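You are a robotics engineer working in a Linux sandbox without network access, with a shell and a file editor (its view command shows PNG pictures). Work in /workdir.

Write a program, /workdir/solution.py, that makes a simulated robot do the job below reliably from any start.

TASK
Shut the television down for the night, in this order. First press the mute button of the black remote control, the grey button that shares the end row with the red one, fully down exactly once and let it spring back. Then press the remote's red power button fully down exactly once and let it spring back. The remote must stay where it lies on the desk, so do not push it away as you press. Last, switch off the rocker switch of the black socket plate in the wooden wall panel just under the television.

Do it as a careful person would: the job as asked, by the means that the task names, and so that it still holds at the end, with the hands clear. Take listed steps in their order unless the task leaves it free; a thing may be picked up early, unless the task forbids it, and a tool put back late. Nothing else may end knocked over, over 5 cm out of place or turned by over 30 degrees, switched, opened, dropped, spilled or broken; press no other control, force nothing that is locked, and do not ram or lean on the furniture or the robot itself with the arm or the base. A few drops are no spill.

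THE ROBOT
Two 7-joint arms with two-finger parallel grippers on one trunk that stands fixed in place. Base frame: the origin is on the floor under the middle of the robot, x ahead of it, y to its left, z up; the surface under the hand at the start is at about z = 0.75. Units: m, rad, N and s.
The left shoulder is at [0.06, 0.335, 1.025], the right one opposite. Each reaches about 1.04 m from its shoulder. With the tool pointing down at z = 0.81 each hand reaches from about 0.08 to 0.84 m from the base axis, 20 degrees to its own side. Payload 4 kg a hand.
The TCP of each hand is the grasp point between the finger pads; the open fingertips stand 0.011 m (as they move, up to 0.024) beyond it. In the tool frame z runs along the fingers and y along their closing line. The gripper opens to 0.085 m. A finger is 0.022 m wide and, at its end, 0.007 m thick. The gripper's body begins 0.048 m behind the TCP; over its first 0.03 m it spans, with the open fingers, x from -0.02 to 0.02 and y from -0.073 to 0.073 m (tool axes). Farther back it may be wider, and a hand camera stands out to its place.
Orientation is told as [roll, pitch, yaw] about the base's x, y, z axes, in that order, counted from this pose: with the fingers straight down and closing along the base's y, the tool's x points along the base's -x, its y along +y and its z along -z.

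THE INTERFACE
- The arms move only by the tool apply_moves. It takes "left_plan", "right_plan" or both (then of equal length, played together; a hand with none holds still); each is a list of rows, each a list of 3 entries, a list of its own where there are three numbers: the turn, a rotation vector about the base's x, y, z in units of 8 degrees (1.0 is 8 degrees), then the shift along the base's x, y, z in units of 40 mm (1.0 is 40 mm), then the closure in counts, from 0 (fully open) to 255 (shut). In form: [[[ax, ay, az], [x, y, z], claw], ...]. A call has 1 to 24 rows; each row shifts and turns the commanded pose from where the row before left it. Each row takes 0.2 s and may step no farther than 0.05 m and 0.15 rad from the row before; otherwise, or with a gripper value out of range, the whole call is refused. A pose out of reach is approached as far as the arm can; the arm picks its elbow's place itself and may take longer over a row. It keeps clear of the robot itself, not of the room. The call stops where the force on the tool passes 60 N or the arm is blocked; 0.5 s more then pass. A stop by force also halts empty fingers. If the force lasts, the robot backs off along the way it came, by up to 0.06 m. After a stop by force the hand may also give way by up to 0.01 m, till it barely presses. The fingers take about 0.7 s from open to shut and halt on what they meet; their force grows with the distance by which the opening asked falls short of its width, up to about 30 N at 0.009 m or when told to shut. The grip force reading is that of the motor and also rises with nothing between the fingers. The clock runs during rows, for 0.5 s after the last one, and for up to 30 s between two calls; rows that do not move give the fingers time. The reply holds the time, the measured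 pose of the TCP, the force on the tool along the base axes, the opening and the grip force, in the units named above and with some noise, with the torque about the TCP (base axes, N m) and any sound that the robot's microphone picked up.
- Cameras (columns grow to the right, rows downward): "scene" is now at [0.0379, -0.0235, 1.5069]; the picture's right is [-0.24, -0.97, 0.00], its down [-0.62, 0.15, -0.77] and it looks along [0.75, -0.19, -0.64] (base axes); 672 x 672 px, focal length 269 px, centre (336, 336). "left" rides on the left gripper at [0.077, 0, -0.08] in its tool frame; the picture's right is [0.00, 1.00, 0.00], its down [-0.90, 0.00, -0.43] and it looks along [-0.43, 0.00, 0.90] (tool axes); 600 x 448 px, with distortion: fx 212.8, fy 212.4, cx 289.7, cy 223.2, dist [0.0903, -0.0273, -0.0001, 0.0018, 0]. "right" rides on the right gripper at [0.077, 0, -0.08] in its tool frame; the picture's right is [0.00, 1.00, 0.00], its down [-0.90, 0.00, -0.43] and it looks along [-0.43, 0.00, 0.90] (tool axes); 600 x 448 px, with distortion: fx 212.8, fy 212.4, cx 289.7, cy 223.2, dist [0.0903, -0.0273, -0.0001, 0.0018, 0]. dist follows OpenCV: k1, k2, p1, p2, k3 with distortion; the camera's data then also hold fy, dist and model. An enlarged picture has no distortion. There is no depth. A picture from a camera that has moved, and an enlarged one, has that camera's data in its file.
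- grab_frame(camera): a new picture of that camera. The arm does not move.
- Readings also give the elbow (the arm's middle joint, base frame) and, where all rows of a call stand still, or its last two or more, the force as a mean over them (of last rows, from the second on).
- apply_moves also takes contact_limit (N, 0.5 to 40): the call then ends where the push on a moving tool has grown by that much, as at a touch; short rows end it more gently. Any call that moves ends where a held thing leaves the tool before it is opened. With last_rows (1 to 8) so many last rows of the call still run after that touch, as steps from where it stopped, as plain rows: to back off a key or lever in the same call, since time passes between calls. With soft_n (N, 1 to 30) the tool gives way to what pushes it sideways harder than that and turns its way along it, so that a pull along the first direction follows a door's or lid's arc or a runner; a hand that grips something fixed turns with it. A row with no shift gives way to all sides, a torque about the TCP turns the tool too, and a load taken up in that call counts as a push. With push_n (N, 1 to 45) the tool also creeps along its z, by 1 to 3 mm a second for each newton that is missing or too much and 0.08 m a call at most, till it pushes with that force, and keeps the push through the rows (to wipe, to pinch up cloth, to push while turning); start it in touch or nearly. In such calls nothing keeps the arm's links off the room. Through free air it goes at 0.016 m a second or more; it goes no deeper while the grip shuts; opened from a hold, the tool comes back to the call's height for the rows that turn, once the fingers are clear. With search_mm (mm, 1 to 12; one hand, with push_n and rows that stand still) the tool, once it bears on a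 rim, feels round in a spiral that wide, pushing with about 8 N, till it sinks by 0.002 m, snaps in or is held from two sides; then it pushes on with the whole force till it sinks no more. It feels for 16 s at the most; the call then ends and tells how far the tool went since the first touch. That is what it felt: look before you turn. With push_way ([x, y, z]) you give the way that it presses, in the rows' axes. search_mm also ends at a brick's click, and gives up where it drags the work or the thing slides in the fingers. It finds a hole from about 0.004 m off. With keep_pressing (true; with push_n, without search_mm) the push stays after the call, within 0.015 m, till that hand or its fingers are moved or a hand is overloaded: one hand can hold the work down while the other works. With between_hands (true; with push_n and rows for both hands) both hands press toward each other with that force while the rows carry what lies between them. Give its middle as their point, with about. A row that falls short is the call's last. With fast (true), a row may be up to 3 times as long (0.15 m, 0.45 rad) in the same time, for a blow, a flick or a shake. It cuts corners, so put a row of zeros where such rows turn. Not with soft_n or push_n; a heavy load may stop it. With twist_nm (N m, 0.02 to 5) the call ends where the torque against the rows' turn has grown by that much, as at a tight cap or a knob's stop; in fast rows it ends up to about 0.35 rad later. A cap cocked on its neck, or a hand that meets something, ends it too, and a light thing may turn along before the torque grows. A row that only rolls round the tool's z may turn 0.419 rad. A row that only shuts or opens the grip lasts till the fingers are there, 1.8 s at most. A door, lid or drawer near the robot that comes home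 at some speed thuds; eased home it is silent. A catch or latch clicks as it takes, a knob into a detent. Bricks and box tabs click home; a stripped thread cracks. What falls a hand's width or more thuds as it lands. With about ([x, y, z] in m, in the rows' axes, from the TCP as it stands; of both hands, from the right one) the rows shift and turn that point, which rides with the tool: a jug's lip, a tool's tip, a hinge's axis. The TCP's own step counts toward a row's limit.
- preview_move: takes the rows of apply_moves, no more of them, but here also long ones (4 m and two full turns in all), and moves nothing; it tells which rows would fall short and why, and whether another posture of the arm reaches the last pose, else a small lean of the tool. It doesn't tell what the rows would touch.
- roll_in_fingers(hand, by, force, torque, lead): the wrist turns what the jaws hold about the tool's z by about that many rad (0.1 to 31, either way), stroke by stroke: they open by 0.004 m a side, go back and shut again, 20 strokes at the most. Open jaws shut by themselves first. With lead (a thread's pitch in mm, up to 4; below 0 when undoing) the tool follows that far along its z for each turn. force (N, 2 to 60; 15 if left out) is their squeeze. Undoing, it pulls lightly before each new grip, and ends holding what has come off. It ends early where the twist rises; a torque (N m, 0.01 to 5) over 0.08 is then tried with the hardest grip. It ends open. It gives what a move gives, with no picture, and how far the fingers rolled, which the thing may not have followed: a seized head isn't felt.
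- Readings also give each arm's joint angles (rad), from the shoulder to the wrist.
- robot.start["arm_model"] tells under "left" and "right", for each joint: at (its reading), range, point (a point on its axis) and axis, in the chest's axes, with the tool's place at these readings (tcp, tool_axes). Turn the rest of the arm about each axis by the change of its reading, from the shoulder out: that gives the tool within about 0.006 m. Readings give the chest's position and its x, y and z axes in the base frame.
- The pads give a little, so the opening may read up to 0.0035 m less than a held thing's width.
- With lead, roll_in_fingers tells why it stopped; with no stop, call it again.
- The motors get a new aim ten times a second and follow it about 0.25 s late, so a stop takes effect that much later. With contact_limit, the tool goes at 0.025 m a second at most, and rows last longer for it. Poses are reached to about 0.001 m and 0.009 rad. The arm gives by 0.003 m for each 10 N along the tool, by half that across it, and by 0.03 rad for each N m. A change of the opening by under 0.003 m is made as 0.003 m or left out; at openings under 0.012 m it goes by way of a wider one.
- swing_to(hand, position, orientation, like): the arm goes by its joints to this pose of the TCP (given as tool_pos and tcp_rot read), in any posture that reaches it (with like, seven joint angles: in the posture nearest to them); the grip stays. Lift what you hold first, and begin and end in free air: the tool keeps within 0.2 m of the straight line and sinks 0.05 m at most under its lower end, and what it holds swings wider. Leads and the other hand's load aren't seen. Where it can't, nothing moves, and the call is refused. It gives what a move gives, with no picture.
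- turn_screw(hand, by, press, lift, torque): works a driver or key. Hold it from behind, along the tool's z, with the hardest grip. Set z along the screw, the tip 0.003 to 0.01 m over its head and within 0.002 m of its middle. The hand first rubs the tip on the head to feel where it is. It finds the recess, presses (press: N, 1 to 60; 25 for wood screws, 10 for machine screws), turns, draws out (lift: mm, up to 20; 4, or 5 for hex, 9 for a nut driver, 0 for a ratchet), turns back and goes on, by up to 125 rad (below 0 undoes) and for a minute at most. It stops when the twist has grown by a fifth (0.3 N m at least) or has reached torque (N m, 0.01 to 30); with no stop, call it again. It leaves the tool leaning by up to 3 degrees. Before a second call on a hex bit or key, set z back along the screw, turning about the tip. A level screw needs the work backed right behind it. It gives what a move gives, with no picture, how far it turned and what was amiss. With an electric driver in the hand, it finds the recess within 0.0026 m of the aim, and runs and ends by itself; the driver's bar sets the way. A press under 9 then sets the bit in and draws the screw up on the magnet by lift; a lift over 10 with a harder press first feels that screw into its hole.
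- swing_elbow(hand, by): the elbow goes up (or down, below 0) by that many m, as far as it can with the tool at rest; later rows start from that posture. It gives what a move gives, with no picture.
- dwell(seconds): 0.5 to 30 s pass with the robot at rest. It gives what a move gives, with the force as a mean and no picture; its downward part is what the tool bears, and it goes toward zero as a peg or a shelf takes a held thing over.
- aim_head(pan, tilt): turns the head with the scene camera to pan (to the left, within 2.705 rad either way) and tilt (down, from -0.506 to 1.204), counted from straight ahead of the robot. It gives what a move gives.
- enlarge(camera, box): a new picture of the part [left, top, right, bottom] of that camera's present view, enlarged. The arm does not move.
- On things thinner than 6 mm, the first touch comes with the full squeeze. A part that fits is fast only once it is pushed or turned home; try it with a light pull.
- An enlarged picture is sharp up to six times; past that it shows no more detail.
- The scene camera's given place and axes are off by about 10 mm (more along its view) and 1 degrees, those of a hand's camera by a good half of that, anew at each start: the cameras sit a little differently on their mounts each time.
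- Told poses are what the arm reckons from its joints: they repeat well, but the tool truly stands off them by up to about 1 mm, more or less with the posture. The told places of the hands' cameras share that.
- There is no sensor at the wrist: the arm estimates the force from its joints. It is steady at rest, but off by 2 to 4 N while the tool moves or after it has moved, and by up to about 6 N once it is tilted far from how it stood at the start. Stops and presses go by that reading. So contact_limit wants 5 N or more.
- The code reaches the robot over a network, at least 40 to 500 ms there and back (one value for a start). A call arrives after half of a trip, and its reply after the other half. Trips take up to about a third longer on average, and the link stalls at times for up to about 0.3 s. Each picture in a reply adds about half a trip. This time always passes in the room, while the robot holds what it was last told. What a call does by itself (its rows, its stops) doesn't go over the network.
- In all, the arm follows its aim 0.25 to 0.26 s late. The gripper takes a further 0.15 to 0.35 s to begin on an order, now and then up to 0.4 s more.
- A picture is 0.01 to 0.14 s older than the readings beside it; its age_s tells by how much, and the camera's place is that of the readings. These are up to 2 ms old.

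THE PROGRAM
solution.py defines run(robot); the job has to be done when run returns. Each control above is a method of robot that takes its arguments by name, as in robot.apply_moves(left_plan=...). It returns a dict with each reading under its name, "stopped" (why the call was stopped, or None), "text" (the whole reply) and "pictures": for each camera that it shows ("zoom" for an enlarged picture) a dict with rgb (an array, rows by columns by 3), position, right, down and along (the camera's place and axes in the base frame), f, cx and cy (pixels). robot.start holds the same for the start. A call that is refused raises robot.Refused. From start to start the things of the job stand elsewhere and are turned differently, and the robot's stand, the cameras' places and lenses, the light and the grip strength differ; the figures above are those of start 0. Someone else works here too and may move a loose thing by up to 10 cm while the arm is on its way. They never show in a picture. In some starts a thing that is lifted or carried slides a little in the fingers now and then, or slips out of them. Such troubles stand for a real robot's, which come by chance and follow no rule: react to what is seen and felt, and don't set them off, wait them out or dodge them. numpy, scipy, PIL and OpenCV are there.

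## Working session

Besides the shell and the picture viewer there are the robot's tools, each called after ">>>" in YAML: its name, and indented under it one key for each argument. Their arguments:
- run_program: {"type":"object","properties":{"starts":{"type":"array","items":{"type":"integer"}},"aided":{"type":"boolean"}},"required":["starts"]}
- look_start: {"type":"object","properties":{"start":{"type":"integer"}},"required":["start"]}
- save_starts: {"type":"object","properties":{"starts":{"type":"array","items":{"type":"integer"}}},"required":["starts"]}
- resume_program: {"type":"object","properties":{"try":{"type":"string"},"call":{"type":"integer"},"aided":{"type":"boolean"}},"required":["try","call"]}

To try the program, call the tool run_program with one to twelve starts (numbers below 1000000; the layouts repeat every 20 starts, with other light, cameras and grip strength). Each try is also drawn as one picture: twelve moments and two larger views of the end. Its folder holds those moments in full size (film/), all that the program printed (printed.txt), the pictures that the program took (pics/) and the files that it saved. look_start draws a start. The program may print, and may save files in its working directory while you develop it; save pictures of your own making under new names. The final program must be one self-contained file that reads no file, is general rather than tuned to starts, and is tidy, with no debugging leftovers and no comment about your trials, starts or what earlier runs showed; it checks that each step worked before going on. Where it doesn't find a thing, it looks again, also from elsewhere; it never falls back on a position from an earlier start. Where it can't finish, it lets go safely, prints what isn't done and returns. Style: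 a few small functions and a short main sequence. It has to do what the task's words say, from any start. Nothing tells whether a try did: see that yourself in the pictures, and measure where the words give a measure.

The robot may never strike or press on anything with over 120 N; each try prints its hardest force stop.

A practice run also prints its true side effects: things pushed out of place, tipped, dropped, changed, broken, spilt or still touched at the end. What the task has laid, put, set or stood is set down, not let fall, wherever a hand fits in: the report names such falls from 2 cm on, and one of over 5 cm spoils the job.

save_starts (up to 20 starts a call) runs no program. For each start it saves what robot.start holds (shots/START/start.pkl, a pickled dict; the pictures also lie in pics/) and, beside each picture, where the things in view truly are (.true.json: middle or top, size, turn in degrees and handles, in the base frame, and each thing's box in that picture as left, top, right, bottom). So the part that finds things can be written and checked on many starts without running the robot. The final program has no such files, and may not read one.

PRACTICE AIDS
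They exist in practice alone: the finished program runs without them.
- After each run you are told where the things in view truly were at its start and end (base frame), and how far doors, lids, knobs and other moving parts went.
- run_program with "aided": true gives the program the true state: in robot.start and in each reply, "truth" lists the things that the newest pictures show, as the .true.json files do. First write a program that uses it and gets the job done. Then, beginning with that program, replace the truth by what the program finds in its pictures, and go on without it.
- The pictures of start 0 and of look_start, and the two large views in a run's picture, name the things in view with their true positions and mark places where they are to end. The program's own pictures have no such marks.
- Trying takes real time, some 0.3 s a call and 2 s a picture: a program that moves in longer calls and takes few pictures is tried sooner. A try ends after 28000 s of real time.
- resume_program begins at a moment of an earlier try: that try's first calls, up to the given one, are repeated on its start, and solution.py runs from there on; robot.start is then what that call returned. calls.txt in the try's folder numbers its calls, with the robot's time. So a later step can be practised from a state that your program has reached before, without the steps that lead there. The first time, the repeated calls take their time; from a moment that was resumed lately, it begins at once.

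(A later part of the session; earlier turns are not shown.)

```bash
cd /workdir; cat > summ.py <<'E'
import json,pickle,glob,sys
import numpy as np
for i in map(int,sys.argv[1:]):
    s=pickle.load(open(f'shots/{i}/start.pkl','rb'))
    T={}
    for c in ['scene','left','right']:
        for t in json.load(open(f'shots/{i}/pics/000_{c}.true.json'))['things']:
            T[(t['name'],tuple(t['centre']))]=t
    print('==',i,'L',s['left_tool_pos'],'R',s['right_tool_pos'],s['head pan, tilt'],s['chest position'])
    for (n,c),t in T.items():
        if 'number' in n or 'trigger' in n: continue
        print('   ',n,c,t.get('yaw',''),t.get('size',''),t.get('axis',''),t.get('now',''),t.get('handles','') if 'switch' in n else '')
E
python3 summ.py $(seq 0 19)
python3 -c "
from PIL import Image
import numpy as np
for k in range(5):
    im=Image.new('RGB',(1344,1344))
    for j in range(4):
        a=np.array(Image.open(f'shots/{k*4+j}/pics/000_scene.png').convert('RGB'))/255.
        im.paste(Image.fromarray((a**0.6*255).astype('uint8')),((j%2)*672,(j//2)*672))
    im.save(f'pics/m{k}.png')
"
```

```text
== 0 L [0.5251, 0.1407, 0.9583] R [0.4831, -0.2481, 1.0156] [-0.244, 0.693] [-0.0001, -0.0001, 1.0248]
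    remote mute button (0.675, -0.032, 0.769)   [0.0, 0.0, -1.0] -0.0 
    remote power button (0.651, -0.039, 0.769)   [0.0, 0.0, -1.0] -0.0 
    spare socket switch (0.941, -0.153, 0.814)   [0.0, -1.0, 0.0] 14.0 [[0.938, -0.153, 0.8]]
    television remote (0.68, -0.097, 0.759) 16.0 [0.044, 0.155, 0.018]   
    spray bottle (0.615, 0.314, 0.853) -165.0 [0.067, 0.043, 0.199]   
    mug (0.6, -0.285, 0.792) -140.0 [0.108, 0.074, 0.085]   
    mug (0.56, -0.145, 0.792) -125.0 [0.108, 0.074, 0.085]   
    teaspoon (0.5, -0.345, 0.757) 94.0 [0.14, 0.029, 0.014]   
    teaspoon (0.455, -0.35, 0.757) 98.0 [0.14, 0.029, 0.014]   
    coaster (0.33, -0.32, 0.753) -78.0 [0.1, 0.1, 0.006]   
== 1 L [0.5308, 0.1142, 0.9601] R [0.4949, -0.2247, 0.9887] [0.12, 0.822] [-0.0, -0.0, 1.0248]
    remote mute button (0.369, 0.069, 0.769)   [0.0, 0.0, -1.0] -0.0 
    remote power button (0.366, 0.044, 0.769)   [0.0, 0.0, -1.0] -0.0 
    spare socket switch (0.941, -0.203, 0.814)   [0.0, -1.0, 0.0] 14.0 [[0.938, -0.203, 0.8]]
    television remote (0.431, 0.049, 0.759) 83.0 [0.044, 0.155, 0.018]   
    remote channel down button (0.465, 0.058, 0.769)   [0.0, 0.0, -1.0] -0.0 
    remote channel up button (0.448, 0.06, 0.769)   [0.0, 0.0, -1.0] -0.0 
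    mug (0.56, -0.195, 0.792) -125.0 [0.108, 0.074, 0.085]   
    remote volume down button (0.462, 0.033, 0.769)   [0.0, 0.0, -1.0] -0.0 
    remote volume up button (0.445, 0.035, 0.769)   [0.0, 0.0, -1.0] -0.0 
    spray bottle (0.615, 0.264, 0.853) -165.0 [0.067, 0.043, 0.199]   
== 2 L [0.51, 0.1868, 1.0401] R [0.5023, -0.2073, 0.9622] [-0.002, 0.668] [0.0001, 0.0001, 1.0249]
    remote mute button (0.696, 0.096, 0.769)   [0.0, 0.0, -1.0] -0.0 
    remote power button (0.717, 0.11, 0.769)   [0.0, 0.0, -1.0] -0.0 
    spare socket switch (0.991, -0.153, 0.814)   [0.0, -1.0, 0.0] 14.0 [[0.988, -0.153, 0.8]]
    television remote (0.672, 0.157, 0.759) -148.0 [0.044, 0.155, 0.018]   
    mug (0.61, -0.145, 0.792) -125.0 [0.108, 0.074, 0.085]   
    teaspoon (0.505, -0.35, 0.757) 98.0 [0.14, 0.029, 0.014]   
    teaspoon (0.55, -0.345, 0.757) 94.0 [0.14, 0.029, 0.014]   
    mug (0.65, -0.285, 0.792) -140.0 [0.108, 0.074, 0.085]   
    coaster (0.38, -0.32, 0.753) -78.0 [0.1, 0.1, 0.006]   
    remote channel down button (0.644, 0.179, 0.769)   [0.0, 0.0, -1.0] -0.0 
    remote channel up button (0.653, 0.164, 0.769)   [0.0, 0.0, -1.0] -0.0 
    spray bottle (0.665, 0.314, 0.853) -165.0 [0.067, 0.043, 0.199]   
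    remote volume down button (0.665, 0.192, 0.769)   [0.0, 0.0, -1.0] -0.0 
    remote volume up button (0.674, 0.178, 0.769)   [0.0, 0.0, -1.0] -0.0 
== 3 L [0.5232, 0.1469, 0.9759] R [0.4492, -0.3066, 1.0507] [0.143, 0.677] [-0.0001, 0.0001, 1.025]
    remote mute button (0.542, -0.033, 0.769)   [0.0, 0.0, -1.0] -0.0 
    remote power button (0.566, -0.027, 0.769)   [0.0, 0.0, -1.0] -0.0 
    spare socket switch (0.941, -0.153, 0.814)   [0.0, -1.0, 0.0] 14.0 [[0.938, -0.153, 0.8]]
    television remote (0.539, 0.031, 0.759) -166.0 [0.044, 0.155, 0.018]   
    remote volume down button (0.543, 0.067, 0.769)   [0.0, 0.0, -1.0] -0.0 
    remote channel down button (0.518, 0.061, 0.769)   [0.0, 0.0, -1.0] -0.0 
    remote volume up button (0.547, 0.05, 0.769)   [0.0, 0.0, -1.0] -0.0 
    remote channel up button (0.522, 0.044, 0.769)   [0.0, 0.0, -1.0] -0.0 
== 4 L [0.5201, 0.1569, 0.9575] R [0.4745, -0.265, 1.0142] [-0.257, 0.826] [0.0001, -0.0001, 1.0248]
    remote mute button (0.48, 0.031, 0.769)   [0.0, 0.0, -1.0] -0.0 
    remote power button (0.465, 0.051, 0.769)   [0.0, 0.0, -1.0] -0.0 
    spare socket switch (0.941, -0.203, 0.814)   [0.0, -1.0, 0.0] 14.0 [[0.938, -0.203, 0.8]]
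    television remote (0.423, 0.001, 0.759) -51.0 [0.044, 0.155, 0.018]   
    spray bottle (0.615, 0.264, 0.853) -165.0 [0.067, 0.043, 0.199]   
    mug (0.56, -0.195, 0.792) -125.0 [0.108, 0.074, 0.085]   
== 5 L [0.5019, 0.2083, 1.0582] R [0.4394, -0.1334, 1.0512] [0.01, 1.005] [0.0001, -0.0, 1.0247]
    remote mute button (0.396, 0.182, 0.769)   [0.0, 0.0, -1.0] -0.0 
    remote power button (0.389, 0.206, 0.769)   [0.0, 0.0, -1.0] -0.0 
    spare socket switch (0.941, -0.103, 0.814)   [0.0, -1.0, 0.0] 14.0 [[0.938, -0.103, 0.8]]
    television remote (0.331, 0.177, 0.759) -75.0 [0.044, 0.155, 0.018]   
    mug (0.56, -0.095, 0.792) -125.0 [0.108, 0.074, 0.085]   
    spray bottle (0.615, 0.364, 0.853) -165.0 [0.067, 0.043, 0.199]   
    mug (0.6, -0.235, 0.792) -140.0 [0.108, 0.074, 0.085]   
== 6 L [0.5011, 0.2112, 0.982] R [0.5054, -0.1992, 0.9948] [0.058, 0.864] [-0.0001, 0.0001, 1.0247]
    spare socket switch (0.941, -0.103, 0.814)   [0.0, -1.0, 0.0] 14.0 [[0.938, -0.103, 0.8]]
    television remote (0.325, 0.112, 0.759) 49.0 [0.044, 0.155, 0.018]   
    mug (0.6, -0.235, 0.792) -140.0 [0.108, 0.074, 0.085]   
    mug (0.56, -0.095, 0.792) -125.0 [0.108, 0.074, 0.085]   
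    teaspoon (0.5, -0.295, 0.757) 94.0 [0.14, 0.029, 0.014]   
    teaspoon (0.455, -0.3, 0.757) 98.0 [0.14, 0.029, 0.014]   
    spray bottle (0.615, 0.364, 0.853) -165.0 [0.067, 0.043, 0.199]   
    remote channel down button (0.359, 0.099, 0.769)   [0.0, 0.0, -1.0] -0.0 
    remote channel up button (0.346, 0.11, 0.769)   [0.0, 0.0, -1.0] -0.0 
    remote volume down button (0.342, 0.08, 0.769)   [0.0, 0.0, -1.0] -0.0 
    remote volume up button (0.329, 0.091, 0.769)   [0.0, 0.0, -1.0] -0.0 
    coaster (0.33, -0.27, 0.753) -78.0 [0.1, 0.1, 0.006]   
== 7 L [0.4473, 0.1044, 1.059] R [0.5275, -0.3383, 1.0136] [-0.047, 0.981] [0.0001, 0.0001, 1.0248]
    remote mute button (0.326, 0.009, 0.769)   [0.0, 0.0, -1.0] -0.0 
    remote power button (0.301, 0.012, 0.769)   [0.0, 0.0, -1.0] -0.0 
    spare socket switch (0.991, -0.153, 0.814)   [0.0, -1.0, 0.0] 14.0 [[0.988, -0.153, 0.8]]
    television remote (0.307, -0.053, 0.759) -6.0 [0.044, 0.155, 0.018]   
    teaspoon (0.55, -0.345, 0.757) 94.0 [0.14, 0.029, 0.014]   
    teaspoon (0.505, -0.35, 0.757) 98.0 [0.14, 0.029, 0.014]   
    mug (0.65, -0.285, 0.792) -140.0 [0.108, 0.074, 0.085]   
    coaster (0.38, -0.32, 0.753) -78.0 [0.1, 0.1, 0.006]   
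    tea caddy lid (0.637, -0.515, 0.791)   [0.0, 1.0, 0.0] -0.0 
    mug (0.61, -0.145, 0.792) -125.0 [0.108, 0.074, 0.085]   
    used tea bag (0.495, -0.525, 0.759)     
    tea bag dish (0.495, -0.525, 0.758) -90.0 [0.1, 0.098, 0.015]   
    tea caddy (0.64, -0.515, 0.768) -90.0 [0.19, 0.15, 0.036]   
== 8 L [0.5125, 0.1798, 1.0355] R [0.5395, -0.3189, 0.9539] [-0.154, 0.902] [-0.0001, -0.0, 1.0248]
    remote mute button (0.32, 0.112, 0.769)   [0.0, 0.0, -1.0] -0.0 
    spare socket switch (0.991, -0.153, 0.814)   [0.0, -1.0, 0.0] 14.0 [[0.988, -0.153, 0.8]]
    television remote (0.369, 0.07, 0.759) 61.0 [0.044, 0.155, 0.018]   
    teaspoon (0.55, -0.345, 0.757) 94.0 [0.14, 0.029, 0.014]   
    teaspoon (0.505, -0.35, 0.757) 98.0 [0.14, 0.029, 0.014]   
    mug (0.65, -0.285, 0.792) -140.0 [0.108, 0.074, 0.085]   
    coaster (0.38, -0.32, 0.753) -78.0 [0.1, 0.1, 0.006]   
    mug (0.61, -0.145, 0.792) -125.0 [0.108, 0.074, 0.085]   
    tea caddy lid (0.637, -0.515, 0.791)   [0.0, 1.0, 0.0] -0.0 
    used tea bag (0.495, -0.525, 0.759)     
    tea bag dish (0.495, -0.525, 0.758) -90.0 [0.1, 0.098, 0.015]   
    tea caddy (0.64, -0.515, 0.768) -90.0 [0.19, 0.15, 0.036]   
    instant coffee pot (0.775, -0.355, 0.771) -90.0 [0.084, 0.082, 0.042]   
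    spray bottle (0.665, 0.314, 0.853) -165.0 [0.067, 0.043, 0.199]   
    sugar pot (0.775, -0.245, 0.771) -90.0 [0.084, 0.082, 0.042]   
    remote channel down button (0.404, 0.065, 0.769)   [0.0, 0.0, -1.0] -0.0 
== 9 L [0.502, 0.2081, 1.0539] R [0.4842, -0.2472, 1.0445] [-0.206, 0.871] [-0.0, 0.0, 1.0248]
    remote mute button (0.637, 0.0, 0.769)   [0.0, 0.0, -1.0] -0.0 
    remote power button (0.648, 0.022, 0.769)   [0.0, 0.0, -1.0] -0.0 
    spare socket switch (0.991, -0.153, 0.814)   [0.0, -1.0, 0.0] 14.0 [[0.988, -0.153, 0.8]]
    television remote (0.585, 0.039, 0.759) -116.0 [0.044, 0.155, 0.018]   
    teaspoon (0.505, -0.35, 0.757) 98.0 [0.14, 0.029, 0.014]   
    teaspoon (0.55, -0.345, 0.757) 94.0 [0.14, 0.029, 0.014]   
    mug (0.61, -0.145, 0.792) -125.0 [0.108, 0.074, 0.085]   
    mug (0.65, -0.285, 0.792) -140.0 [0.108, 0.074, 0.085]   
    spray bottle (0.665, 0.314, 0.853) -165.0 [0.067, 0.043, 0.199]   
    coaster (0.38, -0.32, 0.753) -78.0 [0.1, 0.1, 0.006]   
    remote volume down button (0.561, 0.065, 0.769)   [0.0, 0.0, -1.0] -0.0 
    remote volume up button (0.576, 0.057, 0.769)   [0.0, 0.0, -1.0] -0.0 
    remote channel down button (0.55, 0.042, 0.769)   [0.0, 0.0, -1.0] -0.0 
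    remote channel up button (0.565, 0.035, 0.769)   [0.0, 0.0, -1.0] -0.0 
== 10 L [0.4553, 0.066, 1.0621] R [0.5487, -0.304, 0.9765] [-0.047, 0.852] [-0.0, -0.0, 1.0248]
    remote mute button (0.323, -0.094, 0.769)   [0.0, 0.0, -1.0] -0.0 
    remote power button (0.346, -0.105, 0.769)   [0.0, 0.0, -1.0] -0.0 
    spare socket switch (0.941, -0.103, 0.814)   [0.0, -1.0, 0.0] 14.0 [[0.938, -0.103, 0.8]]
    television remote (0.36, -0.041, 0.759) 156.0 [0.044, 0.155, 0.018]   
    mug (0.6, -0.235, 0.792) -140.0 [0.108, 0.074, 0.085]   
    teaspoon (0.5, -0.295, 0.757) 94.0 [0.14, 0.029, 0.014]   
    teaspoon (0.455, -0.3, 0.757) 98.0 [0.14, 0.029, 0.014]   
    tea caddy lid (0.587, -0.465, 0.791)   [0.0, 1.0, 0.0] -0.0 
    tea caddy (0.59, -0.465, 0.768) -90.0 [0.19, 0.15, 0.036]   
    instant coffee pot (0.725, -0.305, 0.771) -90.0 [0.084, 0.082, 0.042]   
    lid (0.835, -0.27, 0.96) -80.0 [0.032, 0.032, 0.013]   
    mug (0.56, -0.095, 0.792) -125.0 [0.108, 0.074, 0.085]   
    lid (0.83, -0.38, 0.96) -110.0 [0.032, 0.032, 0.013]   
    used tea bag (0.445, -0.475, 0.759)     
    sugar pot (0.725, -0.195, 0.771) -90.0 [0.084, 0.082, 0.042]   
    tea bag dish (0.445, -0.475, 0.758) -90.0 [0.1, 0.098, 0.015]   
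== 11 L [0.5145, 0.1757, 0.9702] R [0.5092, -0.1893, 0.989] [0.148, 0.885] [0.0001, 0.0002, 1.0248]
    remote mute button (0.765, 0.103, 0.769)   [0.0, 0.0, -1.0] -0.0 
    remote power button (0.764, 0.128, 0.769)   [0.0, 0.0, -1.0] -0.0 
    spare socket switch (0.941, -0.153, 0.814)   [0.0, -1.0, 0.0] 14.0 [[0.938, -0.153, 0.8]]
    television remote (0.702, 0.113, 0.759) -88.0 [0.044, 0.155, 0.018]   
    mug (0.56, -0.145, 0.792) -125.0 [0.108, 0.074, 0.085]   
    spray bottle (0.615, 0.314, 0.853) -165.0 [0.067, 0.043, 0.199]   
    mug (0.6, -0.285, 0.792) -140.0 [0.108, 0.074, 0.085]   
    remote volume down button (0.668, 0.124, 0.769)   [0.0, 0.0, -1.0] -0.0 
    remote channel down button (0.669, 0.099, 0.769)   [0.0, 0.0, -1.0] -0.0 
    remote volume up button (0.685, 0.125, 0.769)   [0.0, 0.0, -1.0] -0.0 
    teaspoon (0.5, -0.345, 0.757) 94.0 [0.14, 0.029, 0.014]   
    remote channel up button (0.686, 0.1, 0.769)   [0.0, 0.0, -1.0] -0.0 
    teaspoon (0.455, -0.35, 0.757) 98.0 [0.14, 0.029, 0.014]   
== 12 L [0.3733, 0.0478, 1.0335] R [0.5432, -0.4434, 0.9973] [0.005, 0.925] [0.0001, -0.0002, 1.0249]
    remote mute button (0.367, -0.105, 0.769)   [0.0, 0.0, -1.0] -0.0 
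    remote power button (0.378, -0.083, 0.769)   [0.0, 0.0, -1.0] -0.0 
    spare socket switch (0.941, -0.153, 0.814)   [0.0, -1.0, 0.0] 14.0 [[0.938, -0.153, 0.8]]
    television remote (0.315, -0.066, 0.759) -116.0 [0.044, 0.155, 0.018]   
    tea caddy lid (0.587, -0.515, 0.791)   [0.0, 1.0, 0.0] -0.0 
    tea caddy (0.59, -0.515, 0.768) -90.0 [0.19, 0.15, 0.036]   
    used tea bag (0.445, -0.525, 0.759)     
    teaspoon (0.5, -0.345, 0.757) 94.0 [0.14, 0.029, 0.014]   
    tea bag dish (0.445, -0.525, 0.758) -90.0 [0.1, 0.098, 0.015]   
    mug (0.6, -0.285, 0.792) -140.0 [0.108, 0.074, 0.085]   
    teaspoon (0.455, -0.35, 0.757) 98.0 [0.14, 0.029, 0.014]   
    lid (0.83, -0.43, 0.96) -110.0 [0.032, 0.032, 0.013]   
    remote volume up button (0.306, -0.048, 0.769)   [0.0, 0.0, -1.0] -0.0 
    remote volume down button (0.291, -0.04, 0.769)   [0.0, 0.0, -1.0] -0.0 
== 13 L [0.5656, 0.2707, 0.9529] R [0.4966, -0.2218, 0.9795] [0.073, 0.939] [-0.0001, -0.0001, 1.0248]
    remote mute button (0.427, 0.128, 0.769)   [0.0, 0.0, -1.0] -0.0 
    remote power button (0.409, 0.145, 0.769)   [0.0, 0.0, -1.0] -0.0 
    spare socket switch (0.991, -0.153, 0.814)   [0.0, -1.0, 0.0] 14.0 [[0.988, -0.153, 0.8]]
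    television remote (0.375, 0.09, 0.759) -43.0 [0.044, 0.155, 0.018]   
    spray bottle (0.665, 0.314, 0.853) -165.0 [0.067, 0.043, 0.199]   
    mug (0.61, -0.145, 0.792) -125.0 [0.108, 0.074, 0.085]   
    teaspoon (0.505, -0.35, 0.757) 98.0 [0.14, 0.029, 0.014]   
    teaspoon (0.55, -0.345, 0.757) 94.0 [0.14, 0.029, 0.014]   
    mug (0.65, -0.285, 0.792) -140.0 [0.108, 0.074, 0.085]   
    red cloth (0.682, 0.419, 0.761)     
    tray (0.71, 0.383, 0.759) -93.0 [0.216, 0.24, 0.019]   
    coaster (0.38, -0.32, 0.753) -78.0 [0.1, 0.1, 0.006]   
== 14 L [0.519, 0.1629, 1.0014] R [0.4648, -0.2817, 1.0128] [-0.056, 0.81] [-0.0001, 0.0001, 1.0249]
    remote mute button (0.667, 0.047, 0.769)   [0.0, 0.0, -1.0] -0.0 
    remote power button (0.692, 0.053, 0.769)   [0.0, 0.0, -1.0] -0.0 
    spare socket switch (0.991, -0.153, 0.814)   [0.0, -1.0, 0.0] 14.0 [[0.988, -0.153, 0.8]]
    television remote (0.665, 0.111, 0.759) -166.0 [0.044, 0.155, 0.018]   
    teaspoon (0.505, -0.35, 0.757) 98.0 [0.14, 0.029, 0.014]   
    remote channel down button (0.645, 0.141, 0.769)   [0.0, 0.0, -1.0] -0.0 
    remote channel up button (0.649, 0.125, 0.769)   [0.0, 0.0, -1.0] -0.0 
    teaspoon (0.55, -0.345, 0.757) 94.0 [0.14, 0.029, 0.014]   
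    coaster (0.38, -0.32, 0.753) -78.0 [0.1, 0.1, 0.006]   
    remote volume down button (0.669, 0.147, 0.769)   [0.0, 0.0, -1.0] -0.0 
    remote volume up button (0.673, 0.13, 0.769)   [0.0, 0.0, -1.0] -0.0 
    spray bottle (0.665, 0.314, 0.853) -165.0 [0.067, 0.043, 0.199]   
== 15 L [0.5471, 0.3066, 0.968] R [0.5213, -0.1506, 0.9783] [0.171, 1.072] [0.0001, -0.0, 1.0248]
    remote mute button (0.352, 0.255, 0.769)   [0.0, 0.0, -1.0] -0.0 
    remote power button (0.35, 0.23, 0.769)   [0.0, 0.0, -1.0] -0.0 
    spare socket switch (0.941, -0.153, 0.814)   [0.0, -1.0, 0.0] 14.0 [[0.938, -0.153, 0.8]]
    television remote (0.415, 0.237, 0.759) 85.0 [0.044, 0.155, 0.018]   
    spray bottle (0.615, 0.314, 0.853) -165.0 [0.067, 0.043, 0.199]   
    mug (0.56, -0.145, 0.792) -125.0 [0.108, 0.074, 0.085]   
    remote channel down button (0.449, 0.247, 0.769)   [0.0, 0.0, -1.0] -0.0 
    remote channel up button (0.432, 0.248, 0.769)   [0.0, 0.0, -1.0] -0.0 
    remote volume down button (0.447, 0.222, 0.769)   [0.0, 0.0, -1.0] -0.0 
    remote volume up button (0.43, 0.223, 0.769)   [0.0, 0.0, -1.0] -0.0 
    mug (0.6, -0.285, 0.792) -140.0 [0.108, 0.074, 0.085]   
    red cloth (0.632, 0.419, 0.761)     
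    tray (0.66, 0.383, 0.759) -93.0 [0.216, 0.24, 0.019]   
== 16 L [0.5291, 0.123, 1.0162] R [0.4665, -0.2786, 1.0607] [0.183, 1.005] [0.0, 0.0001, 1.0248]
    remote mute button (0.383, -0.013, 0.769)   [0.0, 0.0, -1.0] -0.0 
    remote power button (0.378, 0.011, 0.769)   [0.0, 0.0, -1.0] -0.0 
    spare socket switch (0.941, -0.153, 0.814)   [0.0, -1.0, 0.0] 14.0 [[0.938, -0.153, 0.8]]
    television remote (0.318, -0.014, 0.759) -79.0 [0.044, 0.155, 0.018]   
    spray bottle (0.615, 0.314, 0.853) -165.0 [0.067, 0.043, 0.199]   
    mug (0.6, -0.285, 0.792) -140.0 [0.108, 0.074, 0.085]   
    teaspoon (0.455, -0.35, 0.757) 98.0 [0.14, 0.029, 0.014]   
    teaspoon (0.5, -0.345, 0.757) 94.0 [0.14, 0.029, 0.014]   
    mug (0.56, -0.145, 0.792) -125.0 [0.108, 0.074, 0.085]   
== 17 L [0.4567, 0.0555, 0.9742] R [0.4821, -0.4007, 1.0381] [0.01, 0.956] [-0.0, -0.0001, 1.0249]
    remote mute button (0.411, -0.204, 0.769)   [0.0, 0.0, -1.0] -0.0 
    remote power button (0.434, -0.195, 0.769)   [0.0, 0.0, -1.0] -0.0 
    spare socket switch (0.941, -0.153, 0.814)   [0.0, -1.0, 0.0] 14.0 [[0.938, -0.153, 0.8]]
    television remote (0.399, -0.14, 0.759) -158.0 [0.044, 0.155, 0.018]   
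    remote volume down button (0.398, -0.105, 0.769)   [0.0, 0.0, -1.0] -0.0 
    remote volume up button (0.404, -0.12, 0.769)   [0.0, 0.0, -1.0] -0.0 
    remote channel down button (0.375, -0.114, 0.769)   [0.0, 0.0, -1.0] -0.0 
    remote channel up button (0.381, -0.13, 0.769)   [0.0, 0.0, -1.0] -0.0 
    mug (0.56, -0.145, 0.792) -125.0 [0.108, 0.074, 0.085]   
    tea caddy lid (0.587, -0.515, 0.791)   [0.0, 1.0, 0.0] -0.0 
    teaspoon (0.455, -0.35, 0.757) 98.0 [0.14, 0.029, 0.014]   
    teaspoon (0.5, -0.345, 0.757) 94.0 [0.14, 0.029, 0.014]   
== 18 L [0.5155, 0.1717, 0.9895] R [0.5322, -0.3939, 0.98] [0.195, 1.031] [0.0, 0.0, 1.0248]
    spare socket switch (0.941, -0.153, 0.814)   [0.0, -1.0, 0.0] 14.0 [[0.938, -0.153, 0.8]]
    television remote (0.284, -0.007, 0.759) 80.0 [0.044, 0.155, 0.018]   
    tea caddy lid (0.587, -0.515, 0.791)   [0.0, 1.0, 0.0] -0.0 
    mug (0.6, -0.285, 0.792) -140.0 [0.108, 0.074, 0.085]   
    teaspoon (0.5, -0.345, 0.757) 94.0 [0.14, 0.029, 0.014]   
    teaspoon (0.455, -0.35, 0.757) 98.0 [0.14, 0.029, 0.014]   
    spray bottle (0.615, 0.314, 0.853) -165.0 [0.067, 0.043, 0.199]   
    tea caddy (0.59, -0.515, 0.768) -90.0 [0.19, 0.15, 0.036]   
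    used tea bag (0.445, -0.525, 0.759)     
    tea bag dish (0.445, -0.525, 0.758) -90.0 [0.1, 0.098, 0.015]   
    instant coffee pot (0.725, -0.355, 0.771) -90.0 [0.084, 0.082, 0.042]   
    lid (0.83, -0.43, 0.96) -110.0 [0.032, 0.032, 0.013]   
    lid (0.835, -0.32, 0.96) -80.0 [0.032, 0.032, 0.013]   
    coaster (0.33, -0.32, 0.753) -78.0 [0.1, 0.1, 0.006]   
    mug (0.56, -0.145, 0.792) -125.0 [0.108, 0.074, 0.085]   
    sugar pot (0.725, -0.245, 0.771) -90.0 [0.084, 0.082, 0.042]   
== 19 L [0.5028, 0.2048, 0.9644] R [0.4938, -0.2271, 1.0437] [-0.209, 0.695] [0.0, 0.0001, 1.025]
    remote mute button (0.734, -0.037, 0.769)   [0.0, 0.0, -1.0] -0.0 
    spare socket switch (0.941, -0.153, 0.814)   [0.0, -1.0, 0.0] 14.0 [[0.938, -0.153, 0.8]]
    television remote (0.67, -0.026, 0.759) -89.0 [0.044, 0.155, 0.018]   
    spray bottle (0.615, 0.314, 0.853) -165.0 [0.067, 0.043, 0.199]   
    mug (0.56, -0.145, 0.792) -125.0 [0.108, 0.074, 0.085]   
    mug (0.6, -0.285, 0.792) -140.0 [0.108, 0.074, 0.085]   
    teaspoon (0.5, -0.345, 0.757) 94.0 [0.14, 0.029, 0.014]   
    teaspoon (0.455, -0.35, 0.757) 98.0 [0.14, 0.029, 0.014]   
    tray (0.66, 0.383, 0.759) -93.0 [0.216, 0.24, 0.019]   
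    red cloth (0.632, 0.419, 0.761)     
    remote volume down button (0.637, -0.014, 0.769)   [0.0, 0.0, -1.0] -0.0 
    remote volume up button (0.654, -0.014, 0.769)   [0.0, 0.0, -1.0] -0.0 
    remote channel down button (0.637, -0.039, 0.769)   [0.0, 0.0, -1.0] -0.0 
    coaster (0.33, -0.32, 0.753) -78.0 [0.1, 0.1, 0.006]   
    remote channel up button (0.654, -0.039, 0.769)   [0.0, 0.0, -1.0] -0.0 
```

View /workdir/pics/m0.png

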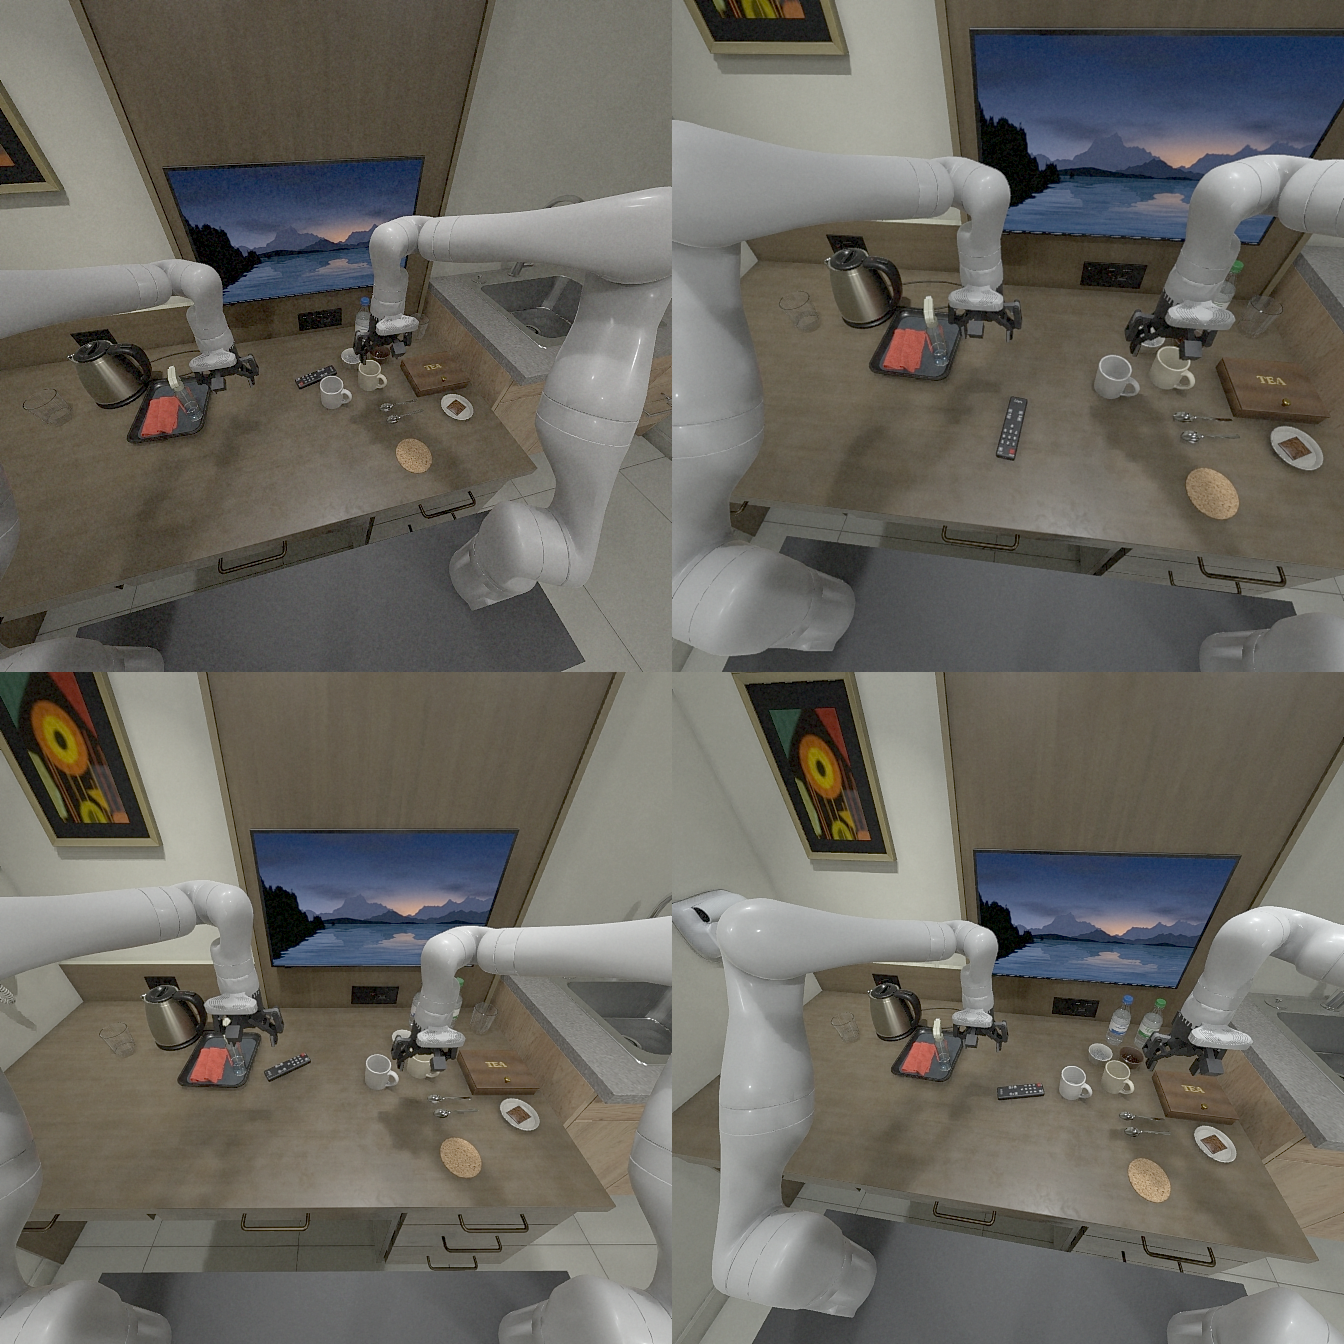

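```bash
cd /workdir; python3 -c "
from PIL import Image
import numpy as np, json
im=Image.new('RGB',(4*400,4*400))
for j in range(16):
    a=np.array(Image.open(f'shots/{4+j}/pics/000_scene.png').convert('RGB'))/255.
    im.paste(Image.fromarray((a**0.7*255).astype('uint8')).resize((400,400),Image.LANCZOS),((j%4)*400,(j//4)*400))
im.save(f'pics/m1.png')
for j in range(20):
    d=json.load(open(f'shots/{j}/pics/000_scene.json')); l=json.load(open(f'shots/{j}/pics/000_left.json'));r=json.load(open(f'shots/{j}/pics/000_right.json'))
    print(j,d['position'],d['f'],l['f'],l['cx'],l['cy'],l['dist'],r['f'],Image.open(f'shots/{j}/pics/000_left.png').size,Image.open(f'shots/{j}/pics/000_scene.png').size)
"
```

```text
0 [0.0379, -0.0235, 1.5069] 269.4 212.8 289.7 223.2 [0.0903, -0.0273, -0.0001, 0.0018, 0] 212.8 (600, 448) (672, 672)
1 [0.0332, 0.0108, 1.4948] 347.1 212.8 289.7 223.2 [0.0903, -0.0273, -0.0001, 0.0018, 0] 212.8 (600, 448) (672, 672)
2 [0.0419, -0.0002, 1.5093] 290.1 212.8 289.7 223.2 [0.0903, -0.0273, -0.0001, 0.0018, 0] 212.8 (600, 448) (672, 672)
3 [0.0406, 0.014, 1.5084] 261.9 212.8 289.7 223.2 [0.0903, -0.0273, -0.0001, 0.0018, 0] 212.8 (600, 448) (672, 672)
4 [0.0335, -0.0236, 1.4913] 261.3 212.8 289.7 223.2 [0.0903, -0.0273, -0.0001, 0.0018, 0] 212.8 (600, 448) (672, 672)
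5 [0.0214, 0.0007, 1.4794] 310.5 212.8 289.7 223.2 [0.0903, -0.0273, -0.0001, 0.0018, 0] 212.8 (600, 448) (672, 672)
6 [0.0311, 0.0049, 1.4911] 280.0 212.8 289.7 223.2 [0.0903, -0.0273, -0.0001, 0.0018, 0] 212.8 (600, 448) (672, 672)
7 [0.0232, -0.0037, 1.4814] 274.2 212.8 289.7 223.2 [0.0903, -0.0273, -0.0001, 0.0018, 0] 212.8 (600, 448) (672, 672)
8 [0.0277, -0.013, 1.4878] 314.3 212.8 289.7 223.2 [0.0903, -0.0273, -0.0001, 0.0018, 0] 212.8 (600, 448) (672, 672)
9 [0.029, -0.0177, 1.4906] 333.9 212.8 289.7 223.2 [0.0903, -0.0273, -0.0001, 0.0018, 0] 212.8 (600, 448) (672, 672)
10 [0.0319, -0.0042, 1.4921] 340.6 212.8 289.7 223.2 [0.0903, -0.0273, -0.0001, 0.0018, 0] 212.8 (600, 448) (672, 672)
11 [0.0289, 0.0127, 1.4893] 316.9 212.8 289.7 223.2 [0.0903, -0.0273, -0.0001, 0.0018, 0] 212.8 (600, 448) (672, 672)
12 [0.0271, 0.0003, 1.4859] 295.4 212.8 289.7 223.2 [0.0903, -0.0273, -0.0001, 0.0018, 0] 212.8 (600, 448) (672, 672)
13 [0.0261, 0.006, 1.4848] 333.1 212.8 289.7 223.2 [0.0903, -0.0273, -0.0001, 0.0018, 0] 212.8 (600, 448) (672, 672)
14 [0.0344, -0.005, 1.4959] 267.3 212.8 289.7 223.2 [0.0903, -0.0273, -0.0001, 0.0018, 0] 212.8 (600, 448) (672, 672)
15 [0.0153, 0.0123, 1.4745] 274.8 212.8 289.7 223.2 [0.0903, -0.0273, -0.0001, 0.0018, 0] 212.8 (600, 448) (672, 672)
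16 [0.0201, 0.0141, 1.4794] 283.0 212.8 289.7 223.2 [0.0903, -0.0273, -0.0001, 0.0018, 0] 212.8 (600, 448) (672, 672)
17 [0.025, 0.0009, 1.4833] 321.7 212.8 289.7 223.2 [0.0903, -0.0273, -0.0001, 0.0018, 0] 212.8 (600, 448) (672, 672)
18 [0.0181, 0.0146, 1.4775] 292.3 212.8 289.7 223.2 [0.0903, -0.0273, -0.0001, 0.0018, 0] 212.8 (600, 448) (672, 672)
19 [0.0386, -0.0202, 1.5068] 330.3 212.8 289.7 223.2 [0.0903, -0.0273, -0.0001, 0.0018, 0] 212.8 (600, 448) (672, 672)
```

View /workdir/pics/m1.png

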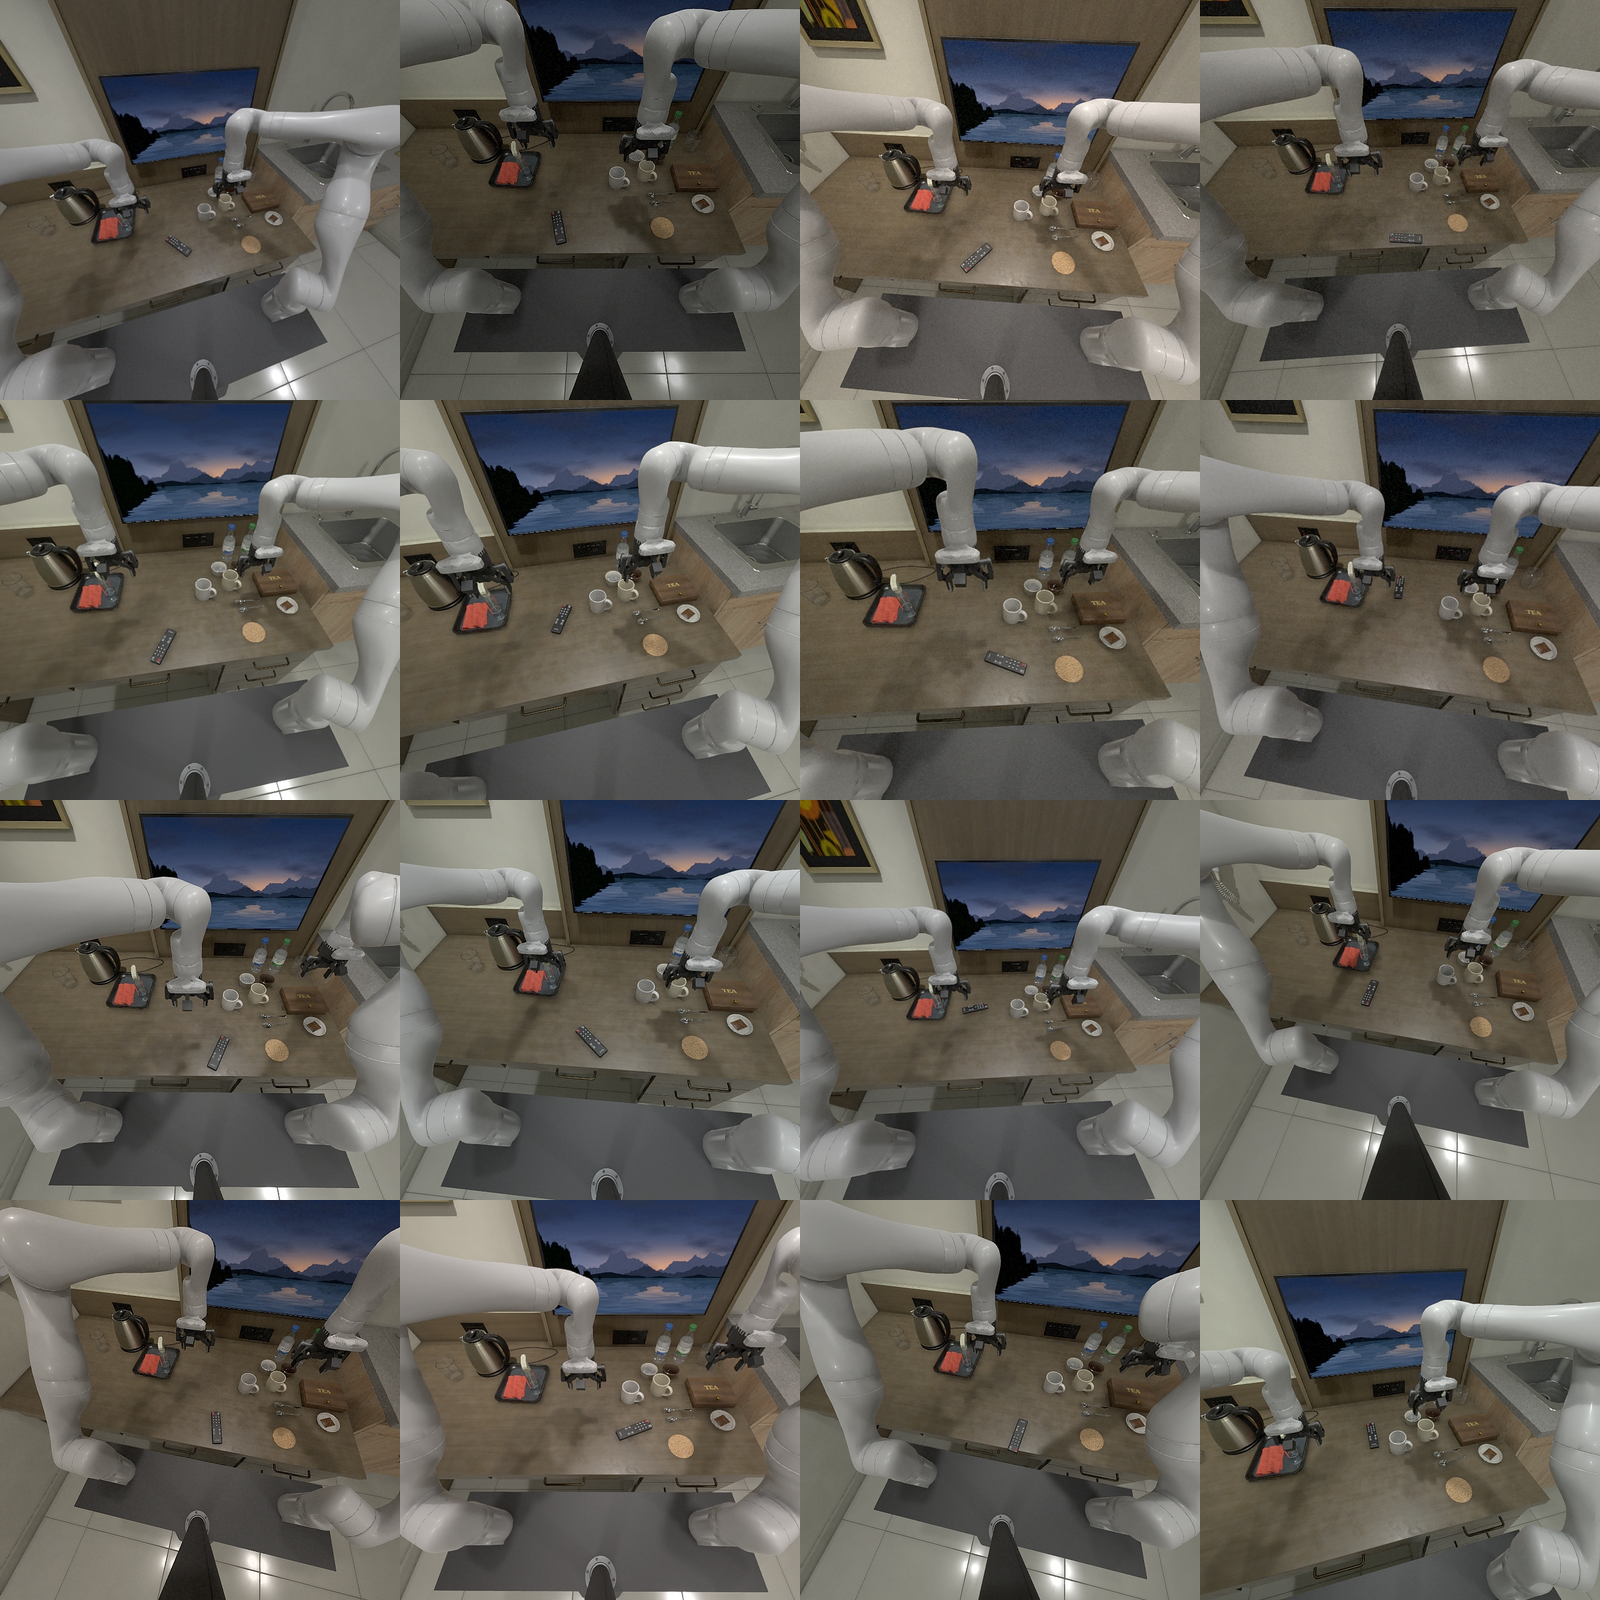

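```bash
cd /workdir; cat > base.py <<'E'
import numpy as np, cv2, pickle
from scipy.spatial.transform import Rotation as Rot
DOWN=np.diag([-1.,1.,-1.])
def rot(rpy): return Rot.from_euler('xyz',rpy).as_matrix()@DOWN
class Arm:
    def __init__(s,robot,side):
        s.r=robot; s.side=side; s.last=robot.start; s.grip=0
    def pose(s):
        return np.array(s.last[s.side+'_tool_pos']), rot(s.last[s.side+'_tcp_rot'])
    def rows(s,p,R,step=0.04,turn=0.12):
        p0,R0=s.pose(); R=R0 if R is None else R
        d=np.array(p)-p0; w=Rot.from_matrix(R@R0.T).as_rotvec()
        n=int(max(1,np.ceil(np.linalg.norm(d)/step),np.ceil(np.linalg.norm(w)/turn)))
        return [[list(w/n/np.radians(8)),list(d/n/0.04),s.grip]]*n
    def play(s,rows,**k):
        for i in range(0,len(rows),24):
            s.last=s.r.apply_moves(**{s.side+'_plan':rows[i:i+24]},**k)
            if s.last['stopped']: print('STOP',s.last['stopped']); break
        return s.last
    def go(s,p,R=None,**k):
        return s.play(s.rows(p,R),**k)
def project(pic,P):
    d=np.asarray(P)-pic['position']
    z=d@pic['along']; x=d@pic['right']/z; y=d@pic['down']/z
    if 'dist' in pic:
        k1,k2,p1,p2,k3=pic['dist']; r2=x*x+y*y; g=1+k1*r2+k2*r2*r2+k3*r2**3
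        x,y=x*g+2*p1*x*y+p2*(r2+2*x*x), y*g+p1*(r2+2*y*y)+2*p2*x*y
    return np.stack([pic['cx']+pic['f']*x,pic['cy']+pic.get('fy',pic['f'])*y],-1)
def thing(r,name): return [t for t in r['truth'] if t['name']==name][0]
E
cat base.py > solution.py; cat >> solution.py <<'E'
def run(robot):
    s=robot.start
    rem=thing(s,'television remote'); sw=thing(s,'spare socket switch'); mute=thing(s,'remote mute button')
    sc=s['pictures']['scene']
    for P,h in ((rem['centre'],56),(sw['centre'],56),(sw['centre'],130)):
        u,v=project(sc,P); r=robot.enlarge(camera='scene',box=[int(u-h),int(v-h),int(u+h),int(v+h)])
        print({k:(v if k!='rgb' else v.shape) for k,v in r['pictures']['zoom'].items()})
    print(r['text'])
    a=Arm(robot,'left'); a.grip=255
    c=np.array(rem['centre'])
    r=a.go(c+[0.04,0,0.12],rot([0,0,0])); print(r['text'],r.keys(),r['pictures'].keys())
    robot.grab_frame(camera='left')
    r=robot.enlarge(camera='left',box=[190,100,390,300])
    print({k:(v if k!='rgb' else v.shape) for k,v in r['pictures']['zoom'].items()})
    m=np.array(mute['handles'][0])
    r=a.go(m+[0,0,0.045],rot([0,0,0])); print(r['text'])
    robot.grab_frame(camera='left')
    r=robot.enlarge(camera='left',box=[190,180,390,380])
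    a.go(m+[0,0,0.2])
    w=np.array(sw['centre'])
    R=rot([0,-np.radians(45),0])
    a.go([0.6,w[1]+0.1,1.0],R)
    print(robot.preview_move(left_plan=a.rows(w+[-0.14,0,0.08],R))['text'])
    r=a.go(w+[-0.14,0,0.08],R); print(r['text'])
    r=robot.grab_frame(camera='left')
    u,v=project(r['pictures']['left'],w);h=90
    robot.enlarge(camera='left',box=[int(u-h),int(v-h),int(u+h),int(v+h)])
    robot.grab_frame(camera='scene')
    robot.grab_frame(camera='right')
E
```

```text
(no output)
```

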